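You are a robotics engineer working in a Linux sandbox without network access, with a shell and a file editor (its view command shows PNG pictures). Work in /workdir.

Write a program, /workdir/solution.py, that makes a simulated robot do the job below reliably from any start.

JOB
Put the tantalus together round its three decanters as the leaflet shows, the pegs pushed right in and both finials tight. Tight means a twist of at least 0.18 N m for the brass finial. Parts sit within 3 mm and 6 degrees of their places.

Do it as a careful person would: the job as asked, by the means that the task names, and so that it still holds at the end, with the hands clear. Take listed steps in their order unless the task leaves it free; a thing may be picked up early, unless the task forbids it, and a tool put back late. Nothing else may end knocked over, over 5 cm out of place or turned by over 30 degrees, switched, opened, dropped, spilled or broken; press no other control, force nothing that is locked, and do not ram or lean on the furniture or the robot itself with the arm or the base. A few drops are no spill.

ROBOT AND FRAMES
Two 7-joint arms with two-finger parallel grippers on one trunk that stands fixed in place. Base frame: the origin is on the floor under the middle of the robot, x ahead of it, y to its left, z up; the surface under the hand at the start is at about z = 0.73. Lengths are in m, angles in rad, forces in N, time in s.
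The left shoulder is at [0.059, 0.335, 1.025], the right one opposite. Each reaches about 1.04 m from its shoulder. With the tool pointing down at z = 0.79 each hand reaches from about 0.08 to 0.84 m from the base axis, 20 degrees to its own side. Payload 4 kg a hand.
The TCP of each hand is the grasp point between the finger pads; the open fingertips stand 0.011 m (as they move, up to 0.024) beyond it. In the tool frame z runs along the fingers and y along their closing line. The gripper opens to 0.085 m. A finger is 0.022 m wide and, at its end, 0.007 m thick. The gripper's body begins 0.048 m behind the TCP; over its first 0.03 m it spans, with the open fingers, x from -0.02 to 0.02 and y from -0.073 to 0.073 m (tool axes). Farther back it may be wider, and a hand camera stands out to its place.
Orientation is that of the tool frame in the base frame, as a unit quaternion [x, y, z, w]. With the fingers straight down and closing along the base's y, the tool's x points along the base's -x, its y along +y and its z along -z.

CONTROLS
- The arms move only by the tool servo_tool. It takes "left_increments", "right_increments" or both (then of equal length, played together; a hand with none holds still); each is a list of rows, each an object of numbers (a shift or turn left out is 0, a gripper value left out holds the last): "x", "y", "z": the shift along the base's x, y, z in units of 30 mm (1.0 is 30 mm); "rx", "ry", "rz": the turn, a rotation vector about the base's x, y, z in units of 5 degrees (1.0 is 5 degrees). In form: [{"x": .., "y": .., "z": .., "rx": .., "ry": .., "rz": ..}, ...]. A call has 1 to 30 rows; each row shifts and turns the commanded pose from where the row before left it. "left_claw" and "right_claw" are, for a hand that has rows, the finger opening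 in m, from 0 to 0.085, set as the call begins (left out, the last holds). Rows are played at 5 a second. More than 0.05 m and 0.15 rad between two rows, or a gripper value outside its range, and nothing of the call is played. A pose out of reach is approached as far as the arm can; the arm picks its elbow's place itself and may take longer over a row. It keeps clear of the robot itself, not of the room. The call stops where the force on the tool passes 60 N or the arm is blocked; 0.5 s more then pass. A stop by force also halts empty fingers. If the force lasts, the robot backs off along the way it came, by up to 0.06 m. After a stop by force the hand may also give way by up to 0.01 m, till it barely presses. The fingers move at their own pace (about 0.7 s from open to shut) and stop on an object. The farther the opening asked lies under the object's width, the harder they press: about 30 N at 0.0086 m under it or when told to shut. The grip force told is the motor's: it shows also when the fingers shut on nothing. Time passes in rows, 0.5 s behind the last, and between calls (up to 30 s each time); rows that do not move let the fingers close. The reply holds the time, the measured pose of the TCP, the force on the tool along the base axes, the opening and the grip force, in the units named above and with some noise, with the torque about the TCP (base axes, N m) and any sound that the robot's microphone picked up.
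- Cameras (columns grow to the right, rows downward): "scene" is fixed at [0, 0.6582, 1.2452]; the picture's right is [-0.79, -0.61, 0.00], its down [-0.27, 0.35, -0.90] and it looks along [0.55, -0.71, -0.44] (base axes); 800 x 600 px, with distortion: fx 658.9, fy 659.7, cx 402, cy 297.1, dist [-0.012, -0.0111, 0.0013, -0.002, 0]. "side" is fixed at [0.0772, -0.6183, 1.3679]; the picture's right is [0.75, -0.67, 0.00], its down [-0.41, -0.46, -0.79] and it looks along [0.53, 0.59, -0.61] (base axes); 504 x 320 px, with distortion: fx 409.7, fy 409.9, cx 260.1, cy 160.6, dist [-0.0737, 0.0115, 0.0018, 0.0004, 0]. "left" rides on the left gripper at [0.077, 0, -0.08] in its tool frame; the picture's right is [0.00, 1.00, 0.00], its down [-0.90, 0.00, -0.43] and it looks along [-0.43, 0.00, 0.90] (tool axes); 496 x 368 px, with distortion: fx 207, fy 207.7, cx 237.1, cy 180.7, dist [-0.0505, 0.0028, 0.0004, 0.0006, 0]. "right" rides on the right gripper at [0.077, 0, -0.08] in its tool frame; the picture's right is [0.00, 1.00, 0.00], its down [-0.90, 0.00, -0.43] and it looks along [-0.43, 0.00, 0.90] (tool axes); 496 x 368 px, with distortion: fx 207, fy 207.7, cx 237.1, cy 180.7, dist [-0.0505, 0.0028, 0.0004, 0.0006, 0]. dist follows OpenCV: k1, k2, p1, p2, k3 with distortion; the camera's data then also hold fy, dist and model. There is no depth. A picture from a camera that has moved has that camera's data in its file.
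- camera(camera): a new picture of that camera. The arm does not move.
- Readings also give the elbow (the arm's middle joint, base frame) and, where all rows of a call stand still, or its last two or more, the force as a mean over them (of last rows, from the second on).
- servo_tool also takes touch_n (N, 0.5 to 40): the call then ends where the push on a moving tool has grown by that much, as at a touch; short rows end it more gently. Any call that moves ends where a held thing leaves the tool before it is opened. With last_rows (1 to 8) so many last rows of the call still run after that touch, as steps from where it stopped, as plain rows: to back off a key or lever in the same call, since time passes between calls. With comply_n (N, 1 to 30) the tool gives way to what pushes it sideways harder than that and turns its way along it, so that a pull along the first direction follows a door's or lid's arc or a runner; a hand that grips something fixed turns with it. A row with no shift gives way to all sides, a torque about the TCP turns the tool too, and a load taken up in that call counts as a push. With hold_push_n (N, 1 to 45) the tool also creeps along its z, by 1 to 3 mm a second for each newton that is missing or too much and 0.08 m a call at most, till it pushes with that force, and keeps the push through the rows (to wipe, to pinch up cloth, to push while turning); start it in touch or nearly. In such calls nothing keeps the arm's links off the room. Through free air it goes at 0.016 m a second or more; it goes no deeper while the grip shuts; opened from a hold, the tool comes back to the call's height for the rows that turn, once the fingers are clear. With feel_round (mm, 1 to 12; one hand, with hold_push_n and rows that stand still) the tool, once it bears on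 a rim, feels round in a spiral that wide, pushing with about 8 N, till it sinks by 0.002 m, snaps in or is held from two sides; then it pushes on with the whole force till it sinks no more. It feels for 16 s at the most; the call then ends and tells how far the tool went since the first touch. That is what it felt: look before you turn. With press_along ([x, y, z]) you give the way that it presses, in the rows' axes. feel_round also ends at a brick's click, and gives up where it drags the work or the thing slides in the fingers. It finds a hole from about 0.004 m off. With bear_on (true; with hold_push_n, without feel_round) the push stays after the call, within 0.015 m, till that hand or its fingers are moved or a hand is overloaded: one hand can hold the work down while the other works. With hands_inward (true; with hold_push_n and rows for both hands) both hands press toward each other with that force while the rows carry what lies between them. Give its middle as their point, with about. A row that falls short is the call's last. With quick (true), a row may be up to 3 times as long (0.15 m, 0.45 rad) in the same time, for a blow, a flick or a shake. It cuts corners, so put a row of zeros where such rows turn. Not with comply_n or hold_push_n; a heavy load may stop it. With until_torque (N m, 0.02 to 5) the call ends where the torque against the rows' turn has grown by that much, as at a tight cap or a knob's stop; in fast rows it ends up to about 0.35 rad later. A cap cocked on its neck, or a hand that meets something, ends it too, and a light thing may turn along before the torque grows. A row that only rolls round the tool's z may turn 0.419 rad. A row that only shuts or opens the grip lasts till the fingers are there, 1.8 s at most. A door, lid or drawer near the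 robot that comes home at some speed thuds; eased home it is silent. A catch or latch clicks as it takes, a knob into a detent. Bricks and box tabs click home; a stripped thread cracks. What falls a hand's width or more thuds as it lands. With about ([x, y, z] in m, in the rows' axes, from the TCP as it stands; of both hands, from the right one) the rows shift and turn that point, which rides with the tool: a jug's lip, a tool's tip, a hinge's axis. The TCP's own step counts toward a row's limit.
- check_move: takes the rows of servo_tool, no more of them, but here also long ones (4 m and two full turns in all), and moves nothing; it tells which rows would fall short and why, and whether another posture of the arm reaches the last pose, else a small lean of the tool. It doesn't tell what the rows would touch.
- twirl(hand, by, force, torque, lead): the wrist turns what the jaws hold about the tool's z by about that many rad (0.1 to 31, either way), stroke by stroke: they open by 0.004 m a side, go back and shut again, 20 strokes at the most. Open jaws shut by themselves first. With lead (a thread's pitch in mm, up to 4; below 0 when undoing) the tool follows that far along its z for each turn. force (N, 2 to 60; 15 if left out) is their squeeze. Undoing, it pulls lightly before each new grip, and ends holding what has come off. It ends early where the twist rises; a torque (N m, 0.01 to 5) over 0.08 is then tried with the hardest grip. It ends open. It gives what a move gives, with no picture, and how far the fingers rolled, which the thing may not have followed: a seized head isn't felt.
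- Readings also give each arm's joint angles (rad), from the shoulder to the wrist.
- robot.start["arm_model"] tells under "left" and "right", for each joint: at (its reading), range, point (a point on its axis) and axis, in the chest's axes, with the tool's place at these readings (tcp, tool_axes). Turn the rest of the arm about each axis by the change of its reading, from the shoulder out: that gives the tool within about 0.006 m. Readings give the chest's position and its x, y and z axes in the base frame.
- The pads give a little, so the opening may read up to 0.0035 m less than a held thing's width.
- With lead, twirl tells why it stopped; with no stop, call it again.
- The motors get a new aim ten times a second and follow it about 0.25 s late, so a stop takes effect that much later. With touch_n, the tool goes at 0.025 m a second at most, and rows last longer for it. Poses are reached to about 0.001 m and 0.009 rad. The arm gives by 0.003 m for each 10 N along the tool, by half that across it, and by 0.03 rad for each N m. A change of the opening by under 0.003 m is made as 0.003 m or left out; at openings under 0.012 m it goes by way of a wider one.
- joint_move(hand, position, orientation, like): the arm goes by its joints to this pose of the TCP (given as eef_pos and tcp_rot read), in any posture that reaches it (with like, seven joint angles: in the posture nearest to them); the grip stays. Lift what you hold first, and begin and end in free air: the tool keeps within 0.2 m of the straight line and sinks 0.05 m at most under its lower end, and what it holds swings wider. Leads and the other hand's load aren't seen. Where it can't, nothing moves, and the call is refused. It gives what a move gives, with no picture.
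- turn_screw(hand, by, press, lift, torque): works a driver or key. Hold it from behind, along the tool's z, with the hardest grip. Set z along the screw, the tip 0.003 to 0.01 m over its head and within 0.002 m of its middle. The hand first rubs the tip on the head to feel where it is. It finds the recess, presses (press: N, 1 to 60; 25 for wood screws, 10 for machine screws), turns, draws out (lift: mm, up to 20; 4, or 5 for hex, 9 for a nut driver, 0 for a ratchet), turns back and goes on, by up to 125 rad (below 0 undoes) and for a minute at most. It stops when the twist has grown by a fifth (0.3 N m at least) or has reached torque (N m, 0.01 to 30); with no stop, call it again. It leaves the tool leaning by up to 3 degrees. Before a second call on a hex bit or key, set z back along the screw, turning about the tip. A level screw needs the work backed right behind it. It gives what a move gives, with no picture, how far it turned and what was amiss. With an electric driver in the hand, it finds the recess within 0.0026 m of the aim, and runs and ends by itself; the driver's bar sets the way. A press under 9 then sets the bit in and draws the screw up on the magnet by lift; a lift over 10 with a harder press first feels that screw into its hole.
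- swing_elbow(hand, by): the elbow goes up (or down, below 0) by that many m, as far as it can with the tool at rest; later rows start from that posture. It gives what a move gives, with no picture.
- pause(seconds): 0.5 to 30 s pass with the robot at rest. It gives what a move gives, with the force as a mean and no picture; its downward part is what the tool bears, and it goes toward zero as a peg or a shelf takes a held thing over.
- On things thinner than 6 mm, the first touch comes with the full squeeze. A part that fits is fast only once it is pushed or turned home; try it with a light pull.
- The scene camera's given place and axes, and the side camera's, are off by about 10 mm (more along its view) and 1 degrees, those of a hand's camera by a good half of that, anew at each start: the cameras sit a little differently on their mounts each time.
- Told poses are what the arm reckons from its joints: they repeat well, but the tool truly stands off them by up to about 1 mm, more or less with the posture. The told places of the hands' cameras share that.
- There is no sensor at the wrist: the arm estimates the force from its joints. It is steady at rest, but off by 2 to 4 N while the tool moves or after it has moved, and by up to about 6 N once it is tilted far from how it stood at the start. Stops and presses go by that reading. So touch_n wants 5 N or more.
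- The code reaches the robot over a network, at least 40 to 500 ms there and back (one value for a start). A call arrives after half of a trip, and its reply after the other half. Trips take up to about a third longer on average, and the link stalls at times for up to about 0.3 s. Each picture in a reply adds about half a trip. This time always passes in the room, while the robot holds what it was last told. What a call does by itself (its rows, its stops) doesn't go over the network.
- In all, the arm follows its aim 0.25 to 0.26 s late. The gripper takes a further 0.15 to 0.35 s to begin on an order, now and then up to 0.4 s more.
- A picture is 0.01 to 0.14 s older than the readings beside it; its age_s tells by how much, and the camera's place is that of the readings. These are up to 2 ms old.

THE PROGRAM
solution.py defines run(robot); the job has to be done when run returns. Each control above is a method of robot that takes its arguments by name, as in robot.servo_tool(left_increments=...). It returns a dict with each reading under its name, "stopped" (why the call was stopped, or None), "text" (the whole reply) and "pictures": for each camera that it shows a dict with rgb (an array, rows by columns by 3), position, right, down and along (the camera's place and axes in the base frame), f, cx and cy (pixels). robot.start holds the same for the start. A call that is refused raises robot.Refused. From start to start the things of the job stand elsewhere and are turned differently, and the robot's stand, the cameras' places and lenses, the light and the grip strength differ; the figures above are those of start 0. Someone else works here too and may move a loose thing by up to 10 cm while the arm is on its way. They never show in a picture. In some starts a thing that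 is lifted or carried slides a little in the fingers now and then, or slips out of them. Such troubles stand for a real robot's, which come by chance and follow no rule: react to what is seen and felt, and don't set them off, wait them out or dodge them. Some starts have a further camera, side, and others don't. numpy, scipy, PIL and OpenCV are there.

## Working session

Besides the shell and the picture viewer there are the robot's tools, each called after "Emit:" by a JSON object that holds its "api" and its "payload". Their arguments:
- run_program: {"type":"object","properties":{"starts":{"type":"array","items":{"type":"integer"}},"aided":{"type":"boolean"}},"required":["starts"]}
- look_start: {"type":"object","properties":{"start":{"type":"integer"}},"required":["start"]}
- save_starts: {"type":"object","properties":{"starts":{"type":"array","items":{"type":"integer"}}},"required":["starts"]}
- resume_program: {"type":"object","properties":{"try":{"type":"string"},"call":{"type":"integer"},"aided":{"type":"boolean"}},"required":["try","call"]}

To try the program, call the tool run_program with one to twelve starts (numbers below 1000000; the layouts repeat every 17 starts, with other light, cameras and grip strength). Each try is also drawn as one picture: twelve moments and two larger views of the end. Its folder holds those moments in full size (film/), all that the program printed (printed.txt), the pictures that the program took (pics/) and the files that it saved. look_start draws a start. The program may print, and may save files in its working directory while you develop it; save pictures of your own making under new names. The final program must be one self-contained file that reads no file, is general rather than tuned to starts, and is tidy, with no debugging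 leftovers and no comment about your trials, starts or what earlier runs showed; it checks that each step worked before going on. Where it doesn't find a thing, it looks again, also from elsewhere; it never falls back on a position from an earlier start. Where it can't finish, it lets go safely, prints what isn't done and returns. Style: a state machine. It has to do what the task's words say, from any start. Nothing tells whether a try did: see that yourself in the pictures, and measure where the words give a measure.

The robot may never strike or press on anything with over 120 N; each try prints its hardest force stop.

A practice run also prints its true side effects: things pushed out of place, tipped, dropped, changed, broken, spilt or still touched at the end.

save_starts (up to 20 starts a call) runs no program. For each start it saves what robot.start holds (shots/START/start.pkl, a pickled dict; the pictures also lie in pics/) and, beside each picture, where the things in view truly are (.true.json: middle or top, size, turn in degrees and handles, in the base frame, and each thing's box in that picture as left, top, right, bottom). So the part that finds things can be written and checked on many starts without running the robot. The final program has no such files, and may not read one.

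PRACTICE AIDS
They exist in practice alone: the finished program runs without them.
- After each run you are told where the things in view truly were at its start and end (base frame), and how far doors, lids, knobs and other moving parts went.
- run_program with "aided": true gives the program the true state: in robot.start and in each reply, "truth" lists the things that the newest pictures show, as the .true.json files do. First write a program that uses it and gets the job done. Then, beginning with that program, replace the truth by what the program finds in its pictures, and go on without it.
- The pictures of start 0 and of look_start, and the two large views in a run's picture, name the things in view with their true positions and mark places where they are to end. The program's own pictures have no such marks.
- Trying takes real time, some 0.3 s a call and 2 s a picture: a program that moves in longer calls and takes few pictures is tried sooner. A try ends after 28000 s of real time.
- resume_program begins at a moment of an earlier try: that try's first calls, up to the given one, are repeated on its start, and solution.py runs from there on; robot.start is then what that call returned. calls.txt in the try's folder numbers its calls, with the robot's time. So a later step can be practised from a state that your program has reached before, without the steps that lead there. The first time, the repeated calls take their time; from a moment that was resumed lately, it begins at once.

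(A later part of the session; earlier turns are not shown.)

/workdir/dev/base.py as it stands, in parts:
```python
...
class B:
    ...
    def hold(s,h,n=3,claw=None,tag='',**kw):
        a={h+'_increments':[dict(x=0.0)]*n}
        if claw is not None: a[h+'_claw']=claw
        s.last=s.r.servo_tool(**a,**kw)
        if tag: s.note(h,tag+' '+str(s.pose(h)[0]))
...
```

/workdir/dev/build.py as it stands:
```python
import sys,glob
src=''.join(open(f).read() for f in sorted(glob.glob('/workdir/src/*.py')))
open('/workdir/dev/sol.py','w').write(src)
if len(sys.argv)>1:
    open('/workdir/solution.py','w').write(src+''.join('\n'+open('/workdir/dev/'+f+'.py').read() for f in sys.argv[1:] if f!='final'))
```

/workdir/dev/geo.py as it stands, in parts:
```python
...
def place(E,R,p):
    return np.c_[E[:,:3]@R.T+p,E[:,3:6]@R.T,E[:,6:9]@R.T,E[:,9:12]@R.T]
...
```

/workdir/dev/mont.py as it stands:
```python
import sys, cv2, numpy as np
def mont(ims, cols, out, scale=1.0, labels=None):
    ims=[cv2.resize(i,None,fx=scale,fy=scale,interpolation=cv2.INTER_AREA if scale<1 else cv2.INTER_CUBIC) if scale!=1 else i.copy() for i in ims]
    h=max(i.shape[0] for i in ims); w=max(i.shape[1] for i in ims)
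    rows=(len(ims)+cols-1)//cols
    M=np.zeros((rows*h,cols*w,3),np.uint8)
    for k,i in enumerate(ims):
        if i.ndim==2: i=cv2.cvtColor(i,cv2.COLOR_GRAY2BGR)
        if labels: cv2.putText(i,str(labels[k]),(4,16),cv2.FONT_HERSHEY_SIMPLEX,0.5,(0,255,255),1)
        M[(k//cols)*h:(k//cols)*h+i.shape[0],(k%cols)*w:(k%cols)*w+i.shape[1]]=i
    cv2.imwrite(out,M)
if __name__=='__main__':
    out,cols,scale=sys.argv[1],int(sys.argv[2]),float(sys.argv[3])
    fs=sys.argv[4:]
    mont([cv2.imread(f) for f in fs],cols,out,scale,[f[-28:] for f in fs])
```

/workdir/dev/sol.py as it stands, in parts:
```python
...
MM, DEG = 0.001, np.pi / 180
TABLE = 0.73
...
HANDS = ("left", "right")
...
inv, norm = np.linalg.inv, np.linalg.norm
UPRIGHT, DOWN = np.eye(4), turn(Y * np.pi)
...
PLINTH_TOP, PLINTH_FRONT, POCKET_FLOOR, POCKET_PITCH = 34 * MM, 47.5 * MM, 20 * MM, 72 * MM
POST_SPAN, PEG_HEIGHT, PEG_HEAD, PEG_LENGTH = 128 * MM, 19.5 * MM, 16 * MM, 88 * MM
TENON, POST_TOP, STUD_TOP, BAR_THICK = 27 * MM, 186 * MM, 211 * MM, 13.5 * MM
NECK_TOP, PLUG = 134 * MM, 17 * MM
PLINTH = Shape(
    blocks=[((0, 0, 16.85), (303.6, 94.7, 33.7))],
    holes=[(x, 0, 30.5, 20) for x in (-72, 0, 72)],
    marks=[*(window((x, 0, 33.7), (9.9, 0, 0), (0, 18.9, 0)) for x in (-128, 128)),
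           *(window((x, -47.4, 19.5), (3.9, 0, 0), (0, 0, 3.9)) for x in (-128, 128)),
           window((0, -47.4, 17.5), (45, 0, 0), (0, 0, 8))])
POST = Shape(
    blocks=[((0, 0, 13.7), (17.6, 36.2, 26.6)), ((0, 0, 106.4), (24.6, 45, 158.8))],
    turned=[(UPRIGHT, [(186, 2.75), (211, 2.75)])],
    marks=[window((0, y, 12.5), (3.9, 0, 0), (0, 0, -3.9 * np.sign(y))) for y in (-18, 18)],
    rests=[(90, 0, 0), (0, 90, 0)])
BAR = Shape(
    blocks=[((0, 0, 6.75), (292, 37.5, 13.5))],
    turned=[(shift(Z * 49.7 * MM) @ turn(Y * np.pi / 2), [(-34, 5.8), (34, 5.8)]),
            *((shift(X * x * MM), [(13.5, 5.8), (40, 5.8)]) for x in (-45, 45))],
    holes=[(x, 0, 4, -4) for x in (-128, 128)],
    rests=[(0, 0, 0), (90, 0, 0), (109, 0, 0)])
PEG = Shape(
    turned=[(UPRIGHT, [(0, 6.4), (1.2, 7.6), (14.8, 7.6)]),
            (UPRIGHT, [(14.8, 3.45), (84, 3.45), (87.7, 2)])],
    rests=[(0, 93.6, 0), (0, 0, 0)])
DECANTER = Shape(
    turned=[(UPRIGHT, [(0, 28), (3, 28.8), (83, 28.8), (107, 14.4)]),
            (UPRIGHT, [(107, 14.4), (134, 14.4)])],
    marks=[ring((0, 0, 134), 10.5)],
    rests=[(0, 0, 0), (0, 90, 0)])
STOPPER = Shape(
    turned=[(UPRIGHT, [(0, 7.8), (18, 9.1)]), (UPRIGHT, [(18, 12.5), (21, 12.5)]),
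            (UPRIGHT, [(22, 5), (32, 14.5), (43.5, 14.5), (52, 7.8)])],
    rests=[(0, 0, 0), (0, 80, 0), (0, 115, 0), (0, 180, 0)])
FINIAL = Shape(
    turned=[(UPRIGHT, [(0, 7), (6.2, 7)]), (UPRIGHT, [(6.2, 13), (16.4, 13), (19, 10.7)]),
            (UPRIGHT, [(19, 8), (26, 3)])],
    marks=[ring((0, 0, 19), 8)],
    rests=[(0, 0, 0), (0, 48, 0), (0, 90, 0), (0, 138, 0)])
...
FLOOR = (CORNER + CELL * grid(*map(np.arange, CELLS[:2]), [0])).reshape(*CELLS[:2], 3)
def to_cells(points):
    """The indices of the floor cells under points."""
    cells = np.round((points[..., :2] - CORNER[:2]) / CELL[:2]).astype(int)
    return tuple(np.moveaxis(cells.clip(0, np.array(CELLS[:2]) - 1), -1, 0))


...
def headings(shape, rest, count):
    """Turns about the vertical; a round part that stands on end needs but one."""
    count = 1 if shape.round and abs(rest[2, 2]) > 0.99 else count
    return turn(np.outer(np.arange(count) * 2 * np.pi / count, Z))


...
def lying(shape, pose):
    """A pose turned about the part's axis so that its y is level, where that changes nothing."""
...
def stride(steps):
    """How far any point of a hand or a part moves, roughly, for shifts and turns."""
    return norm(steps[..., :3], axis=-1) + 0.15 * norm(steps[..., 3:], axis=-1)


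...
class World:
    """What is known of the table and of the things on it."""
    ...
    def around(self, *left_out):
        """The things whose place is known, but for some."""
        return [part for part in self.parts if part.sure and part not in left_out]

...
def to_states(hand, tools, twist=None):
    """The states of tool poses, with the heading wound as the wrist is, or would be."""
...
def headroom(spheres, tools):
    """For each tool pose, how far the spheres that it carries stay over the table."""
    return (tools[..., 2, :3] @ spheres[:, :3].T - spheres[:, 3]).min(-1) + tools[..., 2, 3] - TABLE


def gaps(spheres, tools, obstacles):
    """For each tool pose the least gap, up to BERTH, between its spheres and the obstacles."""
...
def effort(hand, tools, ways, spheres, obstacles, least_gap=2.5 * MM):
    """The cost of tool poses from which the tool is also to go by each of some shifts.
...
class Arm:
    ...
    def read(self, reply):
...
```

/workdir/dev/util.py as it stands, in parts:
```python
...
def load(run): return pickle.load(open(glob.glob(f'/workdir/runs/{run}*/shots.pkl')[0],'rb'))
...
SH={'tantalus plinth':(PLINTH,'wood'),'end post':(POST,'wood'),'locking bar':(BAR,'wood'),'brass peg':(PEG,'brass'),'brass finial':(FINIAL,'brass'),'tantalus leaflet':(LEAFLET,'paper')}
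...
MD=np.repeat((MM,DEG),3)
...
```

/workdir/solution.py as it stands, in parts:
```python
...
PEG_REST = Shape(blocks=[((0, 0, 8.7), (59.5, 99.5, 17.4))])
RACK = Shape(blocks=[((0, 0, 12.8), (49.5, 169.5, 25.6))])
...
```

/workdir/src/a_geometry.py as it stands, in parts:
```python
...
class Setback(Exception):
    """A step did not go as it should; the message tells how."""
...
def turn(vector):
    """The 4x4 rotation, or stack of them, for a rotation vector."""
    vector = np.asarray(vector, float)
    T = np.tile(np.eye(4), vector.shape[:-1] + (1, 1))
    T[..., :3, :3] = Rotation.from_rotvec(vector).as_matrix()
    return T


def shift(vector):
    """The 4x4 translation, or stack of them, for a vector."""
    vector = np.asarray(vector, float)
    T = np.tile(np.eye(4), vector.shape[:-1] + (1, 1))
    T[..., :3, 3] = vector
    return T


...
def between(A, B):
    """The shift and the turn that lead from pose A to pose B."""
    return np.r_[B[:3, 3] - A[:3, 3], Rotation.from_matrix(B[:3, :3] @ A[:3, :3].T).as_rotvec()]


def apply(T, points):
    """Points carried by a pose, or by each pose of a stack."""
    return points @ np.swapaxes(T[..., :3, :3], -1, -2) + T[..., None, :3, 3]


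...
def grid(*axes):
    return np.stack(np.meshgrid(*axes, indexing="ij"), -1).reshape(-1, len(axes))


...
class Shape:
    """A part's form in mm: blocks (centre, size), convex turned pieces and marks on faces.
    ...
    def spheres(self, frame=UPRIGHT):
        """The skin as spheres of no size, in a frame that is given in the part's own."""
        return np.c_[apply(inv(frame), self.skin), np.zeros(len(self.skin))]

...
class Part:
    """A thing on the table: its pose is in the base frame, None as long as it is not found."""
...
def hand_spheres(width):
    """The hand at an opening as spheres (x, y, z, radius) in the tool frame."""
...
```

```bash
cd /workdir
cat > src/e_plans.py <<'EOF'


# ---------------------------------------------------------------- grips and plans

HOVER, LIFT, SLACK = 55 * MM, 30 * MM * Z, 18 * MM

Hold = namedtuple("Hold", "pose width cost")
Leg = namedtuple("Leg", "hand width take leave goal")
Slot = namedtuple("Slot", "parts pose depth lead")


def holds(shape, height, width, tilts, backs, rolls=(0,), spin=0, cost=0):
    """Tool poses in a part's frame for gripping it at a height on its axis (mm, degrees).

    The tool is tilted about the closing line, rolled across it, and kept back from the axis.
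    The first of each list is the best.
    """
    found = []
    for tilt, back, roll in itertools.product({*tilts, *np.negative(tilts)}, backs,
                                              {*rolls, *np.negative(rolls)}):
        pose = (turn(Z * spin * DEG) @ shift(Z * height * MM) @ turn(X * roll * DEG)
                @ turn(Y * tilt * DEG) @ DOWN @ shift(-Z * back * MM))
        if gaps(hand_spheres(width * MM + SLACK), pose, [Part("held", shape, pose=UPRIGHT)]) > 2 * MM:
            awkward = abs(abs(tilt) - tilts[0]) / 70 + abs(back - backs[0]) / 10 + abs(roll) / 60
            found.append(Hold(pose, width * MM, cost + awkward))
    return found


HOLDS = {
    POST: (holds(POST, 106, 26, (65, 57, 75, 90, 105), (10,), spin=90)
           + holds(POST, 106, 46, (65, 57, 75, 90), (10, 18), cost=0.5)),
    PEG: (holds(PEG, 0, 15, (110,), (15,))
          + holds(PEG, 4, 15, (90, 100), (18, 19.5), cost=0.6)),
    DECANTER: (holds(DECANTER, 123, 29, range(0, 76, 15), (14,))
               + holds(DECANTER, 55, 58, (60, 75, 90), (5,), cost=1.5)),
    STOPPER: holds(STOPPER, 38, 29, range(0, 91, 15), (10, 14, 17)),
    BAR: holds(BAR, 49.7, 12, (0, 20), (10, 19), (0, 15, 28, 40, 55, 75, 95)),
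    FINIAL: holds(FINIAL, 11.3, 26, range(0, 76, 15), (15.7, 18, 20)),
}


def rate(shape, options, pose, way, obstacles):
    """The cost, by hand, hold and spin, of taking or leaving a part that comes or goes by a way."""
    costs = np.empty((len(HANDS), len(options), len(shape.spins)))
    tools = pose @ shape.spins @ np.array([hold.pose for hold in options])[:, None]
    widths = np.array([hold.width for hold in options])
    for (k, hand), width in itertools.product(enumerate(HANDS), set(widths)):
        alike = tools[widths == width]
        costs[k, widths == width] = effort(hand, alike, (way, -HOVER * alike[..., :3, 2]),
                                           hand_spheres(width + SLACK), obstacles)
    return costs


def stops(world, part, keep_free):
    """Free places to put a part down at: for each its pose, its cost and the number of its rest."""
    clearance = world.clearance(world.around(part) + keep_free)
    spots = FLOOR[::3, ::3][clearance[::3, ::3] > 25 * MM]
    found = []
    for number, rest in enumerate(part.shape.rests[:3] if len(spots) else ()):
        for heading in headings(part.shape, rest, 8 if number else 12):
            skin = apply(heading @ rest, part.shape.skin[::2])
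            room = clearance[to_cells(spots[:, None] + skin)].min(1)
            for handy in grid((0.4, 0.55)[:1 + (part.shape.round and not number)], (0.3, 0, -0.3), [TABLE]):
                costs = norm(spots - handy, axis=1) + 3 * (1 - room.clip(max=0.06) / 0.06) ** 2
                k = costs.argmin()
                if room[k] > 15 * MM:
                    found.append((shift(spots[k]) @ heading @ rest, costs[k] + 0.5 * number, number))
    return found


def plan(world, part, goal, obstacles, keep_free, tool_states):
    """Yield first legs, the best first, of ways to bring a part to a goal.

    The goal is a pose with the way into it, or None for any free place. The way may lead by
    stops on the table, where the part is turned over, gripped anew or left for the other hand.
    """
    shape, options = part.shape, HOLDS[part.shape]
    own = np.array([hold.cost for hold in options])
    first = rate(shape, options, part.pose, LIFT, obstacles) + own[:, None]
    poses, rates, to_go = [], [], []
    if goal:
        poses, rates, to_go = [goal[0]], [rate(shape, options, *goal, obstacles)], [0]
        if shape is FINIAL:
            rates[0][:, [hold.pose[2, 2] > -0.999 for hold in options]] = np.inf
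    if np.isinf(first).all() or (goal and np.isinf(rates[0]).all()):
        return
    for by_stops in (False, True) if goal else (True,):
        if by_stops:
            for pose, cost, number in stops(world, part, keep_free):
                poses.append(pose)
                rates.append(rate(shape, options, shift(2 * MM * Z) @ pose, LIFT, obstacles) + cost / 2)
                to_go.append(np.inf if goal or number else cost / 2)
        if not poses:
            return
        best = np.array(rates).min(-1)
        links = 1 + (best[:, None] + best + own).min((-1, -2))
        for _ in range(3):
            to_go = list(np.minimum(to_go, (links + to_go).min(1)))
        totals = first.min(-1) + best + np.reshape(to_go, (-1, 1, 1))
        legs = []
        for stop, k, h in zip(*np.unravel_index(np.argsort(totals, None)[:12], totals.shape)):
            takes, leaves = (pose @ shape.spins @ options[h].pose for pose in (part.pose, poses[stop]))
            a, b = to_states(HANDS[k], takes), to_states(HANDS[k], leaves)
            costs = (to_go[stop] + first[k, h][:, None] + rates[stop][k, h]
                     + 0.3 * stride(a - tool_states[k])[:, None] + 0.6 * stride(a[:, None] - b))
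            for _ in range(3):
                i, j = np.unravel_index(costs.argmin(), costs.shape)
                if costs[i, j] < (20 if by_stops else 3):
                    legs.append((costs[i, j], Leg(HANDS[k], options[h].width, takes[i], leaves[j],
                                                  None if goal and not stop else poses[stop])))
                near = 2 if shape.round else 0
                costs[max(i - near, 0):i + near + 1] = costs[:, max(j - near, 0):j + near + 1] = np.inf
        yield from (leg for _, leg in sorted(legs, key=lambda entry: entry[0]))


# ---------------------------------------------------------------- the leaflet

def slots(world):
    """The steps of the leaflet: for each the places, in the plinth's frame, that it fills.

    A part goes in backward along its axis (a peg forward) by depth, from lead farther out.
    """
    ends, pockets = (-POST_SPAN, POST_SPAN), (-POCKET_PITCH, 0, POCKET_PITCH)
    post_foot = PLINTH_TOP - TENON
    return {
        "posts": [Slot(world.posts, shift((x, 0, post_foot)), TENON, 12 * MM) for x in ends],
        "pegs": [Slot(world.pegs, shift((x, -PLINTH_FRONT - PEG_HEAD, PEG_HEIGHT)) @ turn(-X * np.pi / 2),
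                      PEG_HEAD - PEG_LENGTH, -8 * MM) for x in ends],
        "decanters": [Slot([part], shift((x, 0, POCKET_FLOOR)), PLINTH_TOP - POCKET_FLOOR, 12 * MM)
                      for part, x in zip(world.decanters, pockets)],
        "stoppers": [Slot([part], shift((x, 0, POCKET_FLOOR + NECK_TOP - PLUG)), PLUG, 15 * MM)
                     for part, x in zip(world.stoppers, pockets)],
        "bar": [Slot([world.bar], shift(Z * (post_foot + POST_TOP)), STUD_TOP - POST_TOP, 10 * MM)],
        "finials": [Slot(world.finials, shift((x, 0, post_foot + POST_TOP + BAR_THICK)),
                         STUD_TOP - POST_TOP - BAR_THICK, 20 * MM) for x in ends],
    }


def way_out(slot, pose):
    """The shift from a part's pose in a slot to where it waits before going in."""
    return pose[:3, 2] * (slot.depth + slot.lead)


SHUT = hand_spheres(0)
PEG_LEFT_OUT = 18 * MM
PUSHER = turn(X * np.pi / 2) @ shift((0, -18.7 * MM, 17.3 * MM)) @ turn(Z * np.pi / 2) @ turn(-20 * DEG * Y) @ DOWN
WEB_GRIPS = np.array([shift((x, 0, 46 * MM)) @ turn(Z * way) @ turn(Y * lean * DEG) @ DOWN
                      for x in (-POCKET_PITCH / 2, POCKET_PITCH / 2)
                      for way in (np.pi / 2, -np.pi / 2) for lean in (0, -12, 12)])
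WEB_OPENING = 32 * MM
ROOM = Shape(blocks=[((0, 0, 50), (400, 440, 100))])


def backstops():
    """Poses of a shut hand that touches the plinth from behind, in line with a peg at x = 0."""
    assembly = [Part("plinth", PLINTH, pose=UPRIGHT), Part("post", POST, pose=shift(Z * 7 * MM))]
    angles = grid((-45, -35, -25, 25, 35, 45), (0, -12), (60, 75, 90, 105, 120), (0, 180)) * DEG
    tools = (turn(angles[:, 1:2] * -X) @ turn(angles[:, :1] * Y)
             @ turn((angles[:, 2:3] + angles[:, 3:]) * Z) @ DOWN)
    tools[:, :3, 3] = (0, PLINTH_FRONT + 20 * MM, 16 * MM) - 21 * MM * tools[:, :3, 2]
    tips = SHUT[SHUT[:, 2] > 5 * MM]
    tools[:, 1, 3] -= gaps(tips, tools, assembly)
    return tools[(gaps(SHUT, tools, assembly[:1]) > -0.3 * MM) & (gaps(SHUT, tools, assembly[1:]) > 6 * MM)]


BACKSTOPS = backstops()


def backstop_costs(hand, plinth_pose, slot, obstacles):
    """The poses in which a hand could back the plinth while a peg is pushed, and their costs."""
    tools = plinth_pose @ shift(X * slot.pose[0, 3]) @ BACKSTOPS
    back = plinth_pose[:3, 1] * 12 * MM
    return tools, effort(hand, tools, (back, back - HOVER * tools[:, :3, 2]), SHUT, obstacles)


def lane_cost(hand, pose, slot, obstacles):
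    """The cost for a hand of feeding a peg into a slot at a pose, and of pushing it home."""
    grip = min(HOLDS[PEG], key=lambda hold: hold.cost + hold.pose[2, 0]).pose
    way = way_out(slot, pose)
    feeding = effort(hand, (shift(-pose[:3, 2] * PEG_LEFT_OUT) @ lying(PEG, pose) @ turn(Z * np.pi) @ grip)[None],
                     (way + pose[:3, 2] * PEG_LEFT_OUT,), hand_spheres(15 * MM + SLACK), obstacles, 4 * MM)
    return feeding[0]
EOF
cd dev && python3 - <<'EOF'
from util import *
for s,H in HOLDS.items(): print(len(H),[ (round(np.arctan2(h.pose[2,0],-h.pose[2,2])/DEG),round(h.cost,1)) for h in H][:40])
print(len(BACKSTOPS)); print(BACKSTOPS[:,:3,3]/MM)
w=World(); S=slots(w); pl=shift((0.55,0,TABLE))@turn(-Z*np.pi/2)
p=pl@S['pegs'][0].pose; print(p); print(p@PUSHER); print(lying(PEG,p)); 
for h in HOLDS[PEG]: print(h.cost,(lying(PEG,p)@h.pose)[:3].ravel())
EOF
```

```text
26 [(65, 0.0), (-90, np.float64(0.4)), (-57, np.float64(0.1)), (105, 0.6), (75, 0.1), (-75, np.float64(0.1)), (-105, np.float64(0.6)), (57, 0.1), (90, 0.4), (-65, np.float64(0.0)), (65, 0.5), (65, 1.3), (-90, np.float64(0.9)), (-90, np.float64(1.7)), (-57, np.float64(0.6)), (-57, np.float64(1.4)), (75, 0.6), (75, 1.4), (-75, np.float64(0.6)), (-75, np.float64(1.4)), (57, 0.6), (57, 1.4), (90, 0.9), (90, 1.7), (-65, np.float64(0.5)), (-65, np.float64(1.3))]
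10 [(-110, np.float64(0.0)), (110, 0.0), (-100, np.float64(0.7)), (-100, np.float64(0.9)), (90, 0.6), (90, 0.8), (100, 0.7), (100, 0.9), (-90, np.float64(0.6)), (-90, np.float64(0.8))]
17 [(0, 0.0), (-30, np.float64(0.4)), (-60, np.float64(0.9)), (75, 1.1), (45, 0.6), (15, 0.2), (-15, np.float64(0.2)), (-45, np.float64(0.6)), (-75, np.float64(1.1)), (60, 0.9), (30, 0.4), (-60, np.float64(1.5)), (-90, np.float64(1.9)), (75, 1.7), (-75, np.float64(1.7)), (90, 1.9), (60, 1.5)]
39 [(0, 0.0), (0, 0.4), (0, 0.7), (-30, np.float64(0.4)), (-30, np.float64(0.8)), (-30, np.float64(1.1)), (-60, np.float64(0.9)), (-60, np.float64(1.3)), (-60, np.float64(1.6)), (-90, np.float64(1.3)), (-90, np.float64(1.7)), (-90, np.float64(2.0)), (75, 1.1), (75, 1.5), (75, 1.8), (45, 0.6), (45, 1.0), (45, 1.3), (15, 0.2), (15, 0.6), (15, 0.9), (-15, np.float64(0.2)), (-15, np.float64(0.6)), (-15, np.float64(0.9)), (-45, np.float64(0.6)), (-45, np.float64(1.0)), (-45, np.float64(1.3)), (-75, np.float64(1.1)), (-75, np.float64(1.5)), (-75, np.float64(1.8)), (90, 1.3), (90, 1.7), (90, 2.0), (60, 0.9), (60, 1.3), (60, 1.6), (30, 0.4), (30, 0.8), (30, 1.1)]
72 [(0, 0.0), (0, np.float64(0.5)), (0, 0.7), (0, np.float64(0.9)), (0, 1.2), (0, 0.2), (0, np.float64(0.2)), (0, np.float64(1.2)), (0, 0.9), (0, np.float64(0.7)), (0, 0.5), (0, 0.9), (180, np.float64(2.5)), (0, np.float64(1.4)), (0, 1.6), (0, np.float64(1.8)), (0, 2.1), (0, 1.1), (0, np.float64(1.2)), (0, np.float64(2.2)), (0, 1.8), (0, np.float64(1.6)), (0, 1.4), (180, 2.5), (20, 0.3), (20, np.float64(0.8)), (20, 1.0), (20, np.float64(1.2)), (20, 1.5), (20, 0.5), (20, np.float64(0.5)), (20, np.float64(1.5)), (20, 1.2), (20, np.float64(1.0)), (20, 0.8), (20, 1.2), (-160, np.float64(2.8)), (20, np.float64(1.7)), (20, 1.9), (20, np.float64(2.1))]
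33 [(0, 0.0), (0, 0.2), (0, 0.4), (-30, np.float64(0.4)), (-30, np.float64(0.7)), (-30, np.float64(0.9)), (-60, np.float64(0.9)), (-60, np.float64(1.1)), (-60, np.float64(1.3)), (75, 1.1), (75, 1.3), (75, 1.5), (45, 0.6), (45, 0.9), (45, 1.1), (15, 0.2), (15, 0.4), (15, 0.6), (-15, np.float64(0.2)), (-15, np.float64(0.4)), (-15, np.float64(0.6)), (-45, np.float64(0.6)), (-45, np.float64(0.9)), (-45, np.float64(1.1)), (-75, np.float64(1.1)), (-75, np.float64(1.3)), (-75, np.float64(1.5)), (60, 0.9), (60, 1.1), (60, 1.3), (30, 0.4), (30, 0.7), (30, 0.9)]
4
[[-8.87 58.35 35.03]
 [-8.87 58.35 35.03]
 [ 8.87 58.35 35.03]
 [ 8.87 58.35 35.03]]
[[ 0.    0.    1.    0.49]
 [-1.    0.    0.    0.13]
 [ 0.   -1.    0.    0.75]
 [ 0.    0.    0.    1.  ]]
[[-0.94  0.    0.34  0.47]
 [ 0.    1.    0.    0.13]
 [-0.34  0.   -0.94  0.77]
 [ 0.    0.    0.    1.  ]]
[[ 0.   -0.    1.    0.49]
 [ 0.    1.    0.    0.13]
 [-1.    0.    0.    0.75]
 [ 0.    0.    0.    1.  ]]
0.0 [-0.94 -0.    0.34  0.48 -0.    1.    0.    0.13 -0.34  0.   -0.94  0.76]
0.0 [ 0.94 -0.    0.34  0.48  0.    1.    0.    0.13 -0.34  0.    0.94  0.74]
0.7428571428571429 [-0.98 -0.    0.17  0.49 -0.    1.    0.    0.13 -0.17  0.   -0.98  0.77]
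0.8928571428571428 [-0.98 -0.    0.17  0.49 -0.    1.    0.    0.13 -0.17  0.   -0.98  0.77]
0.6 [ 1.   -0.   -0.    0.49  0.    1.   -0.    0.13  0.    0.    1.    0.73]
0.75 [ 1.   -0.   -0.    0.49  0.    1.   -0.    0.13  0.    0.    1.    0.73]
0.7428571428571429 [ 0.98 -0.    0.17  0.49  0.    1.    0.    0.13 -0.17  0.    0.98  0.73]
0.8928571428571428 [ 0.98 -0.    0.17  0.49  0.    1.    0.    0.13 -0.17  0.    0.98  0.73]
0.6 [-1.   -0.    0.    0.49 -0.    1.    0.    0.13 -0.    0.   -1.    0.77]
0.75 [-1.   -0.    0.    0.49 -0.    1.    0.    0.13 -0.    0.   -1.    0.77]
```

```bash
cd /workdir/dev && python3 - <<'EOF'
from util import *
assembly = [Part("plinth", PLINTH, pose=UPRIGHT), Part("post", POST, pose=shift(Z * 7 * MM))]
for zt in (16,22):
  print('tip z',zt)
  for away in (-5,0,5,10):
    for lean in (20,25,30,35,40,45):
        out=[]
        for spin in (75,83,90,97,105,255,263,270,277,285):
            T=turn(-X*away*DEG)@turn(Y*lean*DEG)@turn(Z*spin*DEG)@DOWN
            T[:3,3]=np.array([0,PLINTH_FRONT+20*MM,zt*MM])-21*MM*T[:3,2]
            T[1,3]-=gaps(SHUT[SHUT[:,2]>5*MM],T,assembly)
            a,b=gaps(SHUT,T,assembly[:1])/MM,gaps(SHUT,T,assembly[1:])/MM
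            out.append(f'{b:5.1f}' if a>-0.3 and headroom(SHUT,T)>3*MM else '    -')
        print(away,lean,*out)
EOF
```

```text
tip z 16
-5 20     -     -     -     -     -     -     -     -     -     -
-5 25     -     -     -     -     -     -     -     -     -     -
-5 30     -     -     -     -     -     -     -     -     -     -
-5 35     -     -     -     -     -     -     -     -     -     -
-5 40     -     -     -     -     -     -     -     -     -     -
-5 45     -     -     -     -     -     -     -     -     -     -
0 20     -     -     -     -     -     -     -     -     -     -
0 25     -     -     -     -     -     -     -     -     -     -
0 30     -     -     -     -     -     -     -     -     -     -
0 35     -     -     -     -     -     -     -     -     -     -
0 40     -     -     -     -     -     -     -     -     -     -
0 45     -     -     -     -     -     -     -     -     -     -
5 20     -     -     -     -     -     -     -     -     -     -
5 25     -     -     -     -     -     -     -     -     -     -
5 30     -     -     -     -     -     -     -     -     -     -
5 35     -     -     -     -     -     -     -     -     -     -
5 40     -     -     -     -     -     -     -     -     -     -
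5 45     -     -     -     -     -     -     -     -     -     -
10 20     -     -     -     -     -     -     -     -     -     -
10 25     -     -     -     -     -     -     -     -     -     -
10 30     -     -     -     -     -     -     -     -     -     -
10 35     -     -     -     -     -     -     -     -     -     -
10 40     -     -     -     -     -     -     -     -     -     -
10 45     -     -     -     -     -     -     -     -     -     -
tip z 22
-5 20     -     -     -     -     -     -     -     -     -     -
-5 25     -     -     -     -     -     -     -     -     -     -
-5 30     -     -     -     -     -     -     -     -     -     -
-5 35     -     -     -     -     -     -     -     -     -     -
-5 40     -     -     -     -     -     -     -     -     -     -
-5 45     -     -     -     -     -     -     -     -     -     -
0 20     -     -     -     -     -     -     -     -     -     -
0 25     -     -     -     -     -     -     -     -     -     -
0 30     -     -     -     -     -     -     -     -     -     -
0 35     -     -     -     -     -     -     -     -     -     -
0 40     -     -     -     -     -     -     -     -     -     -
0 45     -     -     -     -     -     -     -     -     -     -
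5 20     -     -     -     -     -     -     -     -     -     -
5 25     -     -     -     -     -     -     -     -     -     -
5 30     -     -     -     -     -     -     -     -     -     -
5 35     -     -     -     -     -     -     -     -     -     -
5 40     -     -     -     -     -     -     -     -     -     -
5 45     -     -     -     -     -     -     -     -     -     -
10 20     -     -     -     -     -     -     -     -     -     -
10 25     -     -     -     -     -     -     -     -     -     -
10 30     -     -     -     -     -     -     -     -     -     -
10 35     -     -     -     -     -     -     -     -     -     -
10 40     -     -     -     -     -     -     -     -     -     -
10 45     -     -     -     -     -     -     -     -     -     -
```

```bash
cd /workdir/dev && python3 - <<'EOF'
from util import *
assembly = [Part("plinth", PLINTH, pose=UPRIGHT), Part("post", POST, pose=shift(Z * 7 * MM))]
for zt in (18,):
  for away in (-4,0,4,8):
    for lean in (20,25,30,35,40,45):
        out=[]
        for spin in (75,83,90,97,105,255,263,270,277,285):
            T=turn(-X*-away*DEG)@turn(Y*lean*DEG)@turn(Z*spin*DEG)@DOWN
            T=turn(-X*away*DEG)@turn(Y*lean*DEG)@turn(Z*spin*DEG)@DOWN
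            T[:3,3]=np.array([0,PLINTH_FRONT+20*MM,zt*MM])-21*MM*T[:3,2]
            T[1,3]-=gaps(SHUT[SHUT[:,2]>5*MM],T,assembly)
            a,b=gaps(SHUT,T,assembly[:1])/MM,gaps(SHUT,T,assembly[1:])/MM
            out.append(f'{b:5.1f}' if a>-0.3 and headroom(SHUT,T)+TABLE>3*MM else '    -')
        print(away,lean,round(T[1,2],2),*out)
EOF
```

```text
-4 20 0.07     -     -  -0.5   3.1  -2.0     -     -   1.6   3.1  -2.0
-4 25 0.06     -     -   8.2   3.4  -2.0     -     -   8.2   3.4  -2.0
-4 30 0.06     -     -     -   3.7  -1.8     -     -     -   3.7  -1.8
-4 35 0.06     -     -     -   5.8  -1.9     -     -     -   5.8  -1.9
-4 40 0.05     -     -     -     -  -1.9     -     -     -     -  -1.9
-4 45 0.05     -     -     -     -     -     -     -     -     -     -
0 20 -0.0     -  -9.4  -0.5   6.4   4.7     -  -3.1   1.6   6.3   4.7
0 25 -0.0     -     -   9.6  10.1   4.6     -     -  11.1  10.1   4.6
0 30 -0.0     -     -  15.0  10.3   4.2     -     -  15.0  10.3   4.2
0 35 -0.0     -     -     -  12.0   4.2     -     -     -  12.0   4.2
0 40 -0.0     -     -     -     -   4.2     -     -     -     -   4.2
0 45 -0.0     -     -     -     -   5.6     -     -     -     -   5.6
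4 20 -0.07 -19.7  -9.4  -0.5   6.4  12.3  -5.5  -2.3   1.8   6.4  11.9
4 25 -0.06  -9.4   0.6   9.6  17.7  11.4   3.1   7.1  11.3  15.8  11.4
4 30 -0.06   0.8  10.3  18.9  17.8  11.2  12.3  16.4  19.1  17.8  11.2
4 35 -0.06     -  19.7  19.7  19.0  11.2     -  20.0  19.7  19.0  11.2
4 40 -0.05     -     -     -  19.0  11.1     -     -     -  19.0  11.1
4 45 -0.05     -     -     -     -  12.1     -     -     -     -  12.1
8 20 -0.13 -19.7  -9.4  -0.3   6.4  14.5   0.9   1.9   4.5   8.3  13.4
8 25 -0.13  -9.4   0.6   9.6  18.7  18.3   7.2   9.7  13.0  17.0  18.3
8 30 -0.12   0.8  10.3  18.9  20.0  18.2  15.1  18.2  20.0  20.0  18.2
8 35 -0.11  10.7  19.7  20.0  20.0  18.2  20.0  20.0  20.0  20.0  18.2
8 40 -0.11     -     -     -  20.0  18.1     -     -     -  20.0  18.1
8 45 -0.1     -     -     -  20.0  18.7     -     -     -  20.0  18.7
```

```bash
cd /workdir && python3 - <<'EOF'
p='/workdir/src/e_plans.py'; s=open(p).read()
s=s[:s.index("# ---------------------------------------------------------------- the leaflet")]
s=s.replace('''Slot = namedtuple("Slot", "parts pose depth lead")
''','')
s=s.replace('''def plan(world, part, goal, obstacles, keep_free, tool_states):''','''def plan(world, part, goal, obstacles, keep_free, tool_states):''')
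s=s.replace('''    The goal is a pose with the way into it, or None for any free place. The way may lead by
    stops on the table, where the part is turned over, gripped anew or left for the other hand.
''','''    Without a goal any free place will do. The way may lead by stops on the table, where the
    part is turned over, gripped anew or left for the other hand.
''')
s=s.replace('''        poses, rates, to_go = [goal[0]], [rate(shape, options, *goal, obstacles)], [0]
''','''        poses, rates, to_go = [goal.pose], [rate(shape, options, goal.pose, goal.way, obstacles)], [0]
        rates[0][[hand not in goal.hands for hand in HANDS]] = np.inf
''')
s=s.replace('''Leg = namedtuple("Leg", "hand width take leave goal")''','''Goal = namedtuple("Goal", "pose way hands")
Leg = namedtuple("Leg", "hand width take leave stop")''')
s=s.replace("clearance = world.clearance(world.around(part) + keep_free)","clearance = world.clearance(world.around() + keep_free)")
s+='''# ---------------------------------------------------------------- the leaflet

class Slot:
    """A place on the plinth for one of some parts, and the slots of what bears it.

    The part goes in along its axis by depth, and waits before that by lead farther out. A light
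    touch leaves it short of home by short. All three count along the part's z.
    """

    def __init__(self, parts, pose, depth, lead, short=0.0, hosts=()):
        self.parts, self.pose, self.hosts = parts, pose, hosts
        self.depth, self.lead, self.short = depth, lead, short
        self.done = False

    @property
    def part(self):
        return next((part for part in self.parts if part.slot is self), None)

    def place(self, plinth_pose):
        """The pose of a part that is home, given where the parts that bear it stand."""
        pose = plinth_pose @ self.pose
        if self.hosts:
            spots = np.array([apply(host.part.pose, Z * (self.pose[2, 3] + self.depth - host.pose[2, 3]))[0]
                              for host in self.hosts])
            pose[:2, 3] = spots.mean(0)[:2]
            if len(spots) == 2:
                across = spots[1] - spots[0]
                pose[:3, :3] = turn(Z * np.arctan2(across[1], across[0]))[:3, :3]
        return pose

    def way_out(self, pose):
        """The shift from a part's pose at home to where it waits before going in."""
        return pose[..., :3, 2] * (self.depth + self.lead)


def leaflet(world):
    """The steps of the leaflet, each with the slots that it fills, from left to right."""
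    ends, foot = (-POST_SPAN, POST_SPAN), PLINTH_TOP - TENON
    stud = STUD_TOP - POST_TOP
    posts = [Slot(world.posts, shift((x, 0, foot)), TENON, 12 * MM) for x in ends]
    pegs = [Slot(world.pegs, shift((x, -PLINTH_FRONT - PEG_HEAD, PEG_HEIGHT)) @ turn(-X * np.pi / 2),
                 PEG_HEAD - PEG_LENGTH, -8 * MM, short=-18 * MM) for x in ends]
    decanters = [Slot([part], shift((k * POCKET_PITCH, 0, POCKET_FLOOR)), PLINTH_TOP - POCKET_FLOOR, 12 * MM)
                 for part, k in zip(world.decanters, (-1, 0, 1))]
    stoppers = [Slot([part], host.pose @ shift(Z * (NECK_TOP - PLUG)), PLUG, 18 * MM, 13 * MM, [host])
                for part, host in zip(world.stoppers, decanters)]
    bar = [Slot([world.bar], shift(Z * (foot + POST_TOP)), stud, 12 * MM, hosts=posts)]
    finials = [Slot(world.finials, host.pose @ shift(Z * (POST_TOP + BAR_THICK)), stud - BAR_THICK,
                    30 * MM, 6.5 * MM, [host]) for host in posts]
    return dict(posts=posts, pegs=pegs, decanters=decanters, stoppers=stoppers, bar=bar, finials=finials)


SHUT, ROUND_A_PEG = hand_spheres(0), np.vstack([hand_spheres(0), hand_spheres(15 * MM + SLACK)])
PUSHER = (turn(X * np.pi / 2) @ shift((0, -18.7 * MM, 17.3 * MM))
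          @ turn(Z * np.pi / 2) @ turn(Y * -20 * DEG) @ DOWN)
WEB_GRIPS = np.array([shift((x, 0, 46.5 * MM)) @ turn(Z * way) @ DOWN
                      for x in (-POCKET_PITCH / 2, POCKET_PITCH / 2) for way in (np.pi / 2, -np.pi / 2)])
WEB, WORK_ROOM = 11.5 * MM, Shape(blocks=[((0, 0, 50), (380, 420, 100))])


def backstop_poses():
    """Poses of a shut hand that touches the plinth from behind, beside a post at x = 0."""
    plinth, post = Part("plinth", PLINTH, pose=UPRIGHT), Part("post", POST, pose=shift(Z * 7 * MM))
    back, aside, heading, half = grid((0, 5), (-35, -30, -25, 25, 30, 35), (83, 90, 97), (0, 180)).T * DEG
    tools = (turn(np.outer(back, -X)) @ turn(np.outer(aside, Y))
             @ turn(np.outer(heading + half, Z)) @ DOWN)
    tools[:, :3, 3] = (0, PLINTH_FRONT + 20 * MM, 18 * MM) - 21 * MM * tools[:, :3, 2]
    tools[:, 1, 3] -= gaps(SHUT[SHUT[:, 2] > 5 * MM], tools, [plinth])
    return tools[(gaps(SHUT, tools, [plinth]) > -0.3 * MM) & (gaps(SHUT, tools, [post]) > 8 * MM)]


BACKSTOPS = backstop_poses()


def lane_costs(slot, plinth_poses, obstacles):
    """For each hand, the cost of pushing a peg all the way into its slot."""
    poses = plinth_poses @ slot.pose
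    return np.array([effort(hand, poses @ PUSHER, [slot.way_out(poses)], ROUND_A_PEG, obstacles, 4 * MM)
                     for hand in HANDS])


def teams(slot, plinth_pose, obstacles):
    """Ways to push a peg, the best first: the cost, the pushing hand and the other's pose."""
    lanes = lane_costs(slot, plinth_pose[None], obstacles)[:, 0]
    tools = plinth_pose @ shift(X * slot.pose[0, 3]) @ BACKSTOPS
    back = plinth_pose[:3, 1] * 10 * MM
    found = []
    for pusher, backer, lane in zip(HANDS, HANDS[::-1], lanes):
        costs = lane + effort(backer, tools, [back, back - HOVER * tools[:, :3, 2]], SHUT, obstacles)
        found += [(cost, pusher, tool) for cost, tool in zip(costs, tools) if np.isfinite(cost)]
    return sorted(found, key=lambda entry: entry[0])


def work_pose(world, steps):
    """A pose of the plinth, near its present one, where the hands get at peg holes and studs."""
    moves = grid(np.arange(-0.09, 0.091, 0.01), np.arange(-0.12, 0.121, 0.006), np.arange(-12, 13, 4) * DEG)
    poses = turn(np.outer(moves[:, 2], Z)) @ world.plinth.pose
    poses[:, :3, 3] = world.plinth.pose[:3, 3] + moves * (1, 1, 0)
    far = norm(moves[:, :2], axis=1)
    costs = 10 * far + 60 * (far - 0.04).clip(0) + 2 * abs(moves[:, 2]) + 0.5 * (stride(moves) > MM)
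    fixtures = [part for part in world.fixtures if part.sure]
    costs[gaps(PLINTH.spheres(), poses, fixtures) < 12 * MM] = np.inf
    costs[world.clearance([])[to_cells(apply(poses, PLINTH.skin))].min(1) == 0] += 3
    for peg, finial in zip(steps["pegs"], steps["finials"]):
        costs += lane_costs(peg, poses, fixtures).min(0) if not peg.done else 0
        tools = poses @ finial.pose @ shift(Z * 33 * MM) @ turn(np.outer((0, np.pi), Z))[:, None] @ DOWN
        costs += np.min([effort(hand, tools, [HOVER * Z], SHUT, []) for hand in HANDS], axis=(0, 1))
    best, least = None, np.inf
    for k in np.argsort(costs)[:300]:
        if costs[k] >= least:
            break
        cost = costs[k]
        for peg in steps["pegs"]:
            team = teams(peg, poses[k], fixtures)[:1]
            cost += 0 if peg.done else team[0][0] - lane_costs(peg, poses[[k]], fixtures).min() if team else np.inf
        if cost < least:
            best, least = poses[k], cost
    if best is None:
        raise Setback("there is no place for the plinth where the hands get at it")
    return best
'''
open(p,'w').write(s)
EOF
cd dev && cat > t15.py <<'EOF'
from maps import *
L=pickle.load(open('layouts.pkl','rb')); TB=pickle.load(open('tables.pkl','rb'))
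SH['peg rest']=(PEG_REST,'seam'); SH['rack']=(RACK,'seam')
def world(n):
    w=World(); w.table=TB[n].astype(np.uint8)
    for name,pose in L[n][0]:
        sh,c=SH[name]
        p=[p for p in w.parts if p.shape is sh and p.colour==c and not p.sure][0]
        p.pose=lying(sh,pose); p.sure=True
    return w
if __name__=='__main__':
  print(len(BACKSTOPS))
  for n in range(17):
    w=world(n); S=leaflet(w); t=time.time()
    try: P=work_pose(w,S)
    except Setback as e: print(n,e); continue
    fx=w.fixtures
    print(n,w.plinth.pose[:2,3],(between(w.plinth.pose,P)/MD)[[0,1,5]],round(time.time()-t,1),[(round(float(T[0][0]),2),T[0][1],len(T)) for T in (teams(s,P,fx) for s in S['pegs'])])
EOF
python3 t15.py
```

```text
52Traceback (most recent call last):
  File "/workdir/dev/t15.py", line 15, in <module>
    try: P=work_pose(w,S)
           ~~~~~~~~~^^^^^
  File "/workdir/dev/sol.py", line 1177, in work_pose
    costs += np.min([effort(hand, tools, [HOVER * Z], SHUT, []) for hand in HANDS], axis=(0, 1))
                     ~~~~~~^^^^^^^^^^^^^^^^^^^^^^^^^^^^^^^^^^^^
  File "/workdir/dev/sol.py", line 882, in effort
    states = to_states(hand, tools)
  File "/workdir/dev/sol.py", line 837, in to_states
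    level = turn(-lean) @ tools @ DOWN
            ~~~~^^^^^^^
  File "/workdir/dev/sol.py", line 32, in turn
    T[..., :3, :3] = Rotation.from_rotvec(vector).as_matrix()
                     ~~~~~~~~~~~~~~~~~~~~^^^^^^^^
  File "scipy/spatial/transform/_rotation.pyx", line 1280, in scipy.spatial.transform._rotation.Rotation.from_rotvec
ValueError: Expected `rot_vec` to have shape (3,) or (N, 3), got (2, 5453, 3)
```

```bash
cd /workdir && python3 - <<'EOF'
p='/workdir/src/a_geometry.py'; s=open(p).read()
s=s.replace('''    T[..., :3, :3] = Rotation.from_rotvec(vector).as_matrix()
''','''    T.reshape(-1, 4, 4)[:, :3, :3] = Rotation.from_rotvec(vector.reshape(-1, 3)).as_matrix()
''')
open(p,'w').write(s)
EOF
cd dev; /usr/bin/time -v python3 t15.py 2>&1 | egrep -v "^\s+(Command|User|System|Percent|Average|Major|Minor|Vol|Invol|Swaps|File sys|Socket|Signals|Page|Exit|Elapsed)"
```

```text
bash: line 200: /usr/bin/time: No such file or directory
```

```bash
cd /workdir/dev; python3 t15.py
```

```text
52
0 [ 0.53 -0.  ] [ 20. -30.  -4.] 1.1 [(0.28, 'right', 34), (0.18, 'left', 46)]
1 [ 0.69 -0.06] [-40. -24.  12.] 1.0 [(1.04, 'right', 26), (0.26, 'left', 23)]
2 [ 0.56 -0.16] [ 30.   0. -12.] 1.1 [(0.66, 'right', 13), (0.0, 'left', 49)]
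3 [ 0.53 -0.08] [20. -6. -8.] 0.7 [(0.13, 'right', 21), (0.04, 'left', 49)]
4 [ 0.69 -0.03] [-40.  -6.   4.] 0.6 [(0.29, 'right', 20), (0.04, 'left', 17)]
5 [ 0.66 -0.07] [-30. -24.   0.] 0.5 [(0.57, 'right', 29), (0.06, 'left', 31)]
6 [ 0.69 -0.07] [-40. -12.   8.] 0.6 [(0.77, 'right', 26), (0.4, 'left', 23)]
7 [ 0.56 -0.06] [ 10. -36.   4.] 0.8 [(0.86, 'right', 30), (0.0, 'left', 50)]
8 [ 0.63 -0.05] [-20. -30.  12.] 0.6 [(1.01, 'right', 28), (0.01, 'left', 41)]
9 [ 0.54 -0.01] [40.  0.  0.] 0.7 [(0.07, 'right', 28), (0.01, 'left', 34)]
10 [ 0.62 -0.02] [-20. -30.   8.] 0.6 [(0.19, 'right', 16), (0.0, 'left', 34)]
11 [ 0.64 -0.07] [-30. -18.  12.] 1.1 [(0.75, 'left', 28), (0.08, 'left', 49)]
12 [ 0.49 -0.08] [20. -6. -8.] 0.8 [(0.41, 'right', 30), (0.01, 'left', 50)]
13 [0.62 0.06] [-10. -36.   4.] 0.6 [(0.2, 'right', 20), (0.0, 'left', 16)]
14 [0.57 0.03] [0. 0. 0.] 0.7 [(0.13, 'right', 46), (0.19, 'left', 25)]
15 [ 0.6  -0.14] [ 0. -6. -8.] 1.1 [(0.55, 'right', 14), (0.01, 'left', 48)]
16 [ 0.61 -0.06] [-20. -36.   0.] 1.0 [(0.74, 'right', 29), (0.0, 'left', 48)]
```

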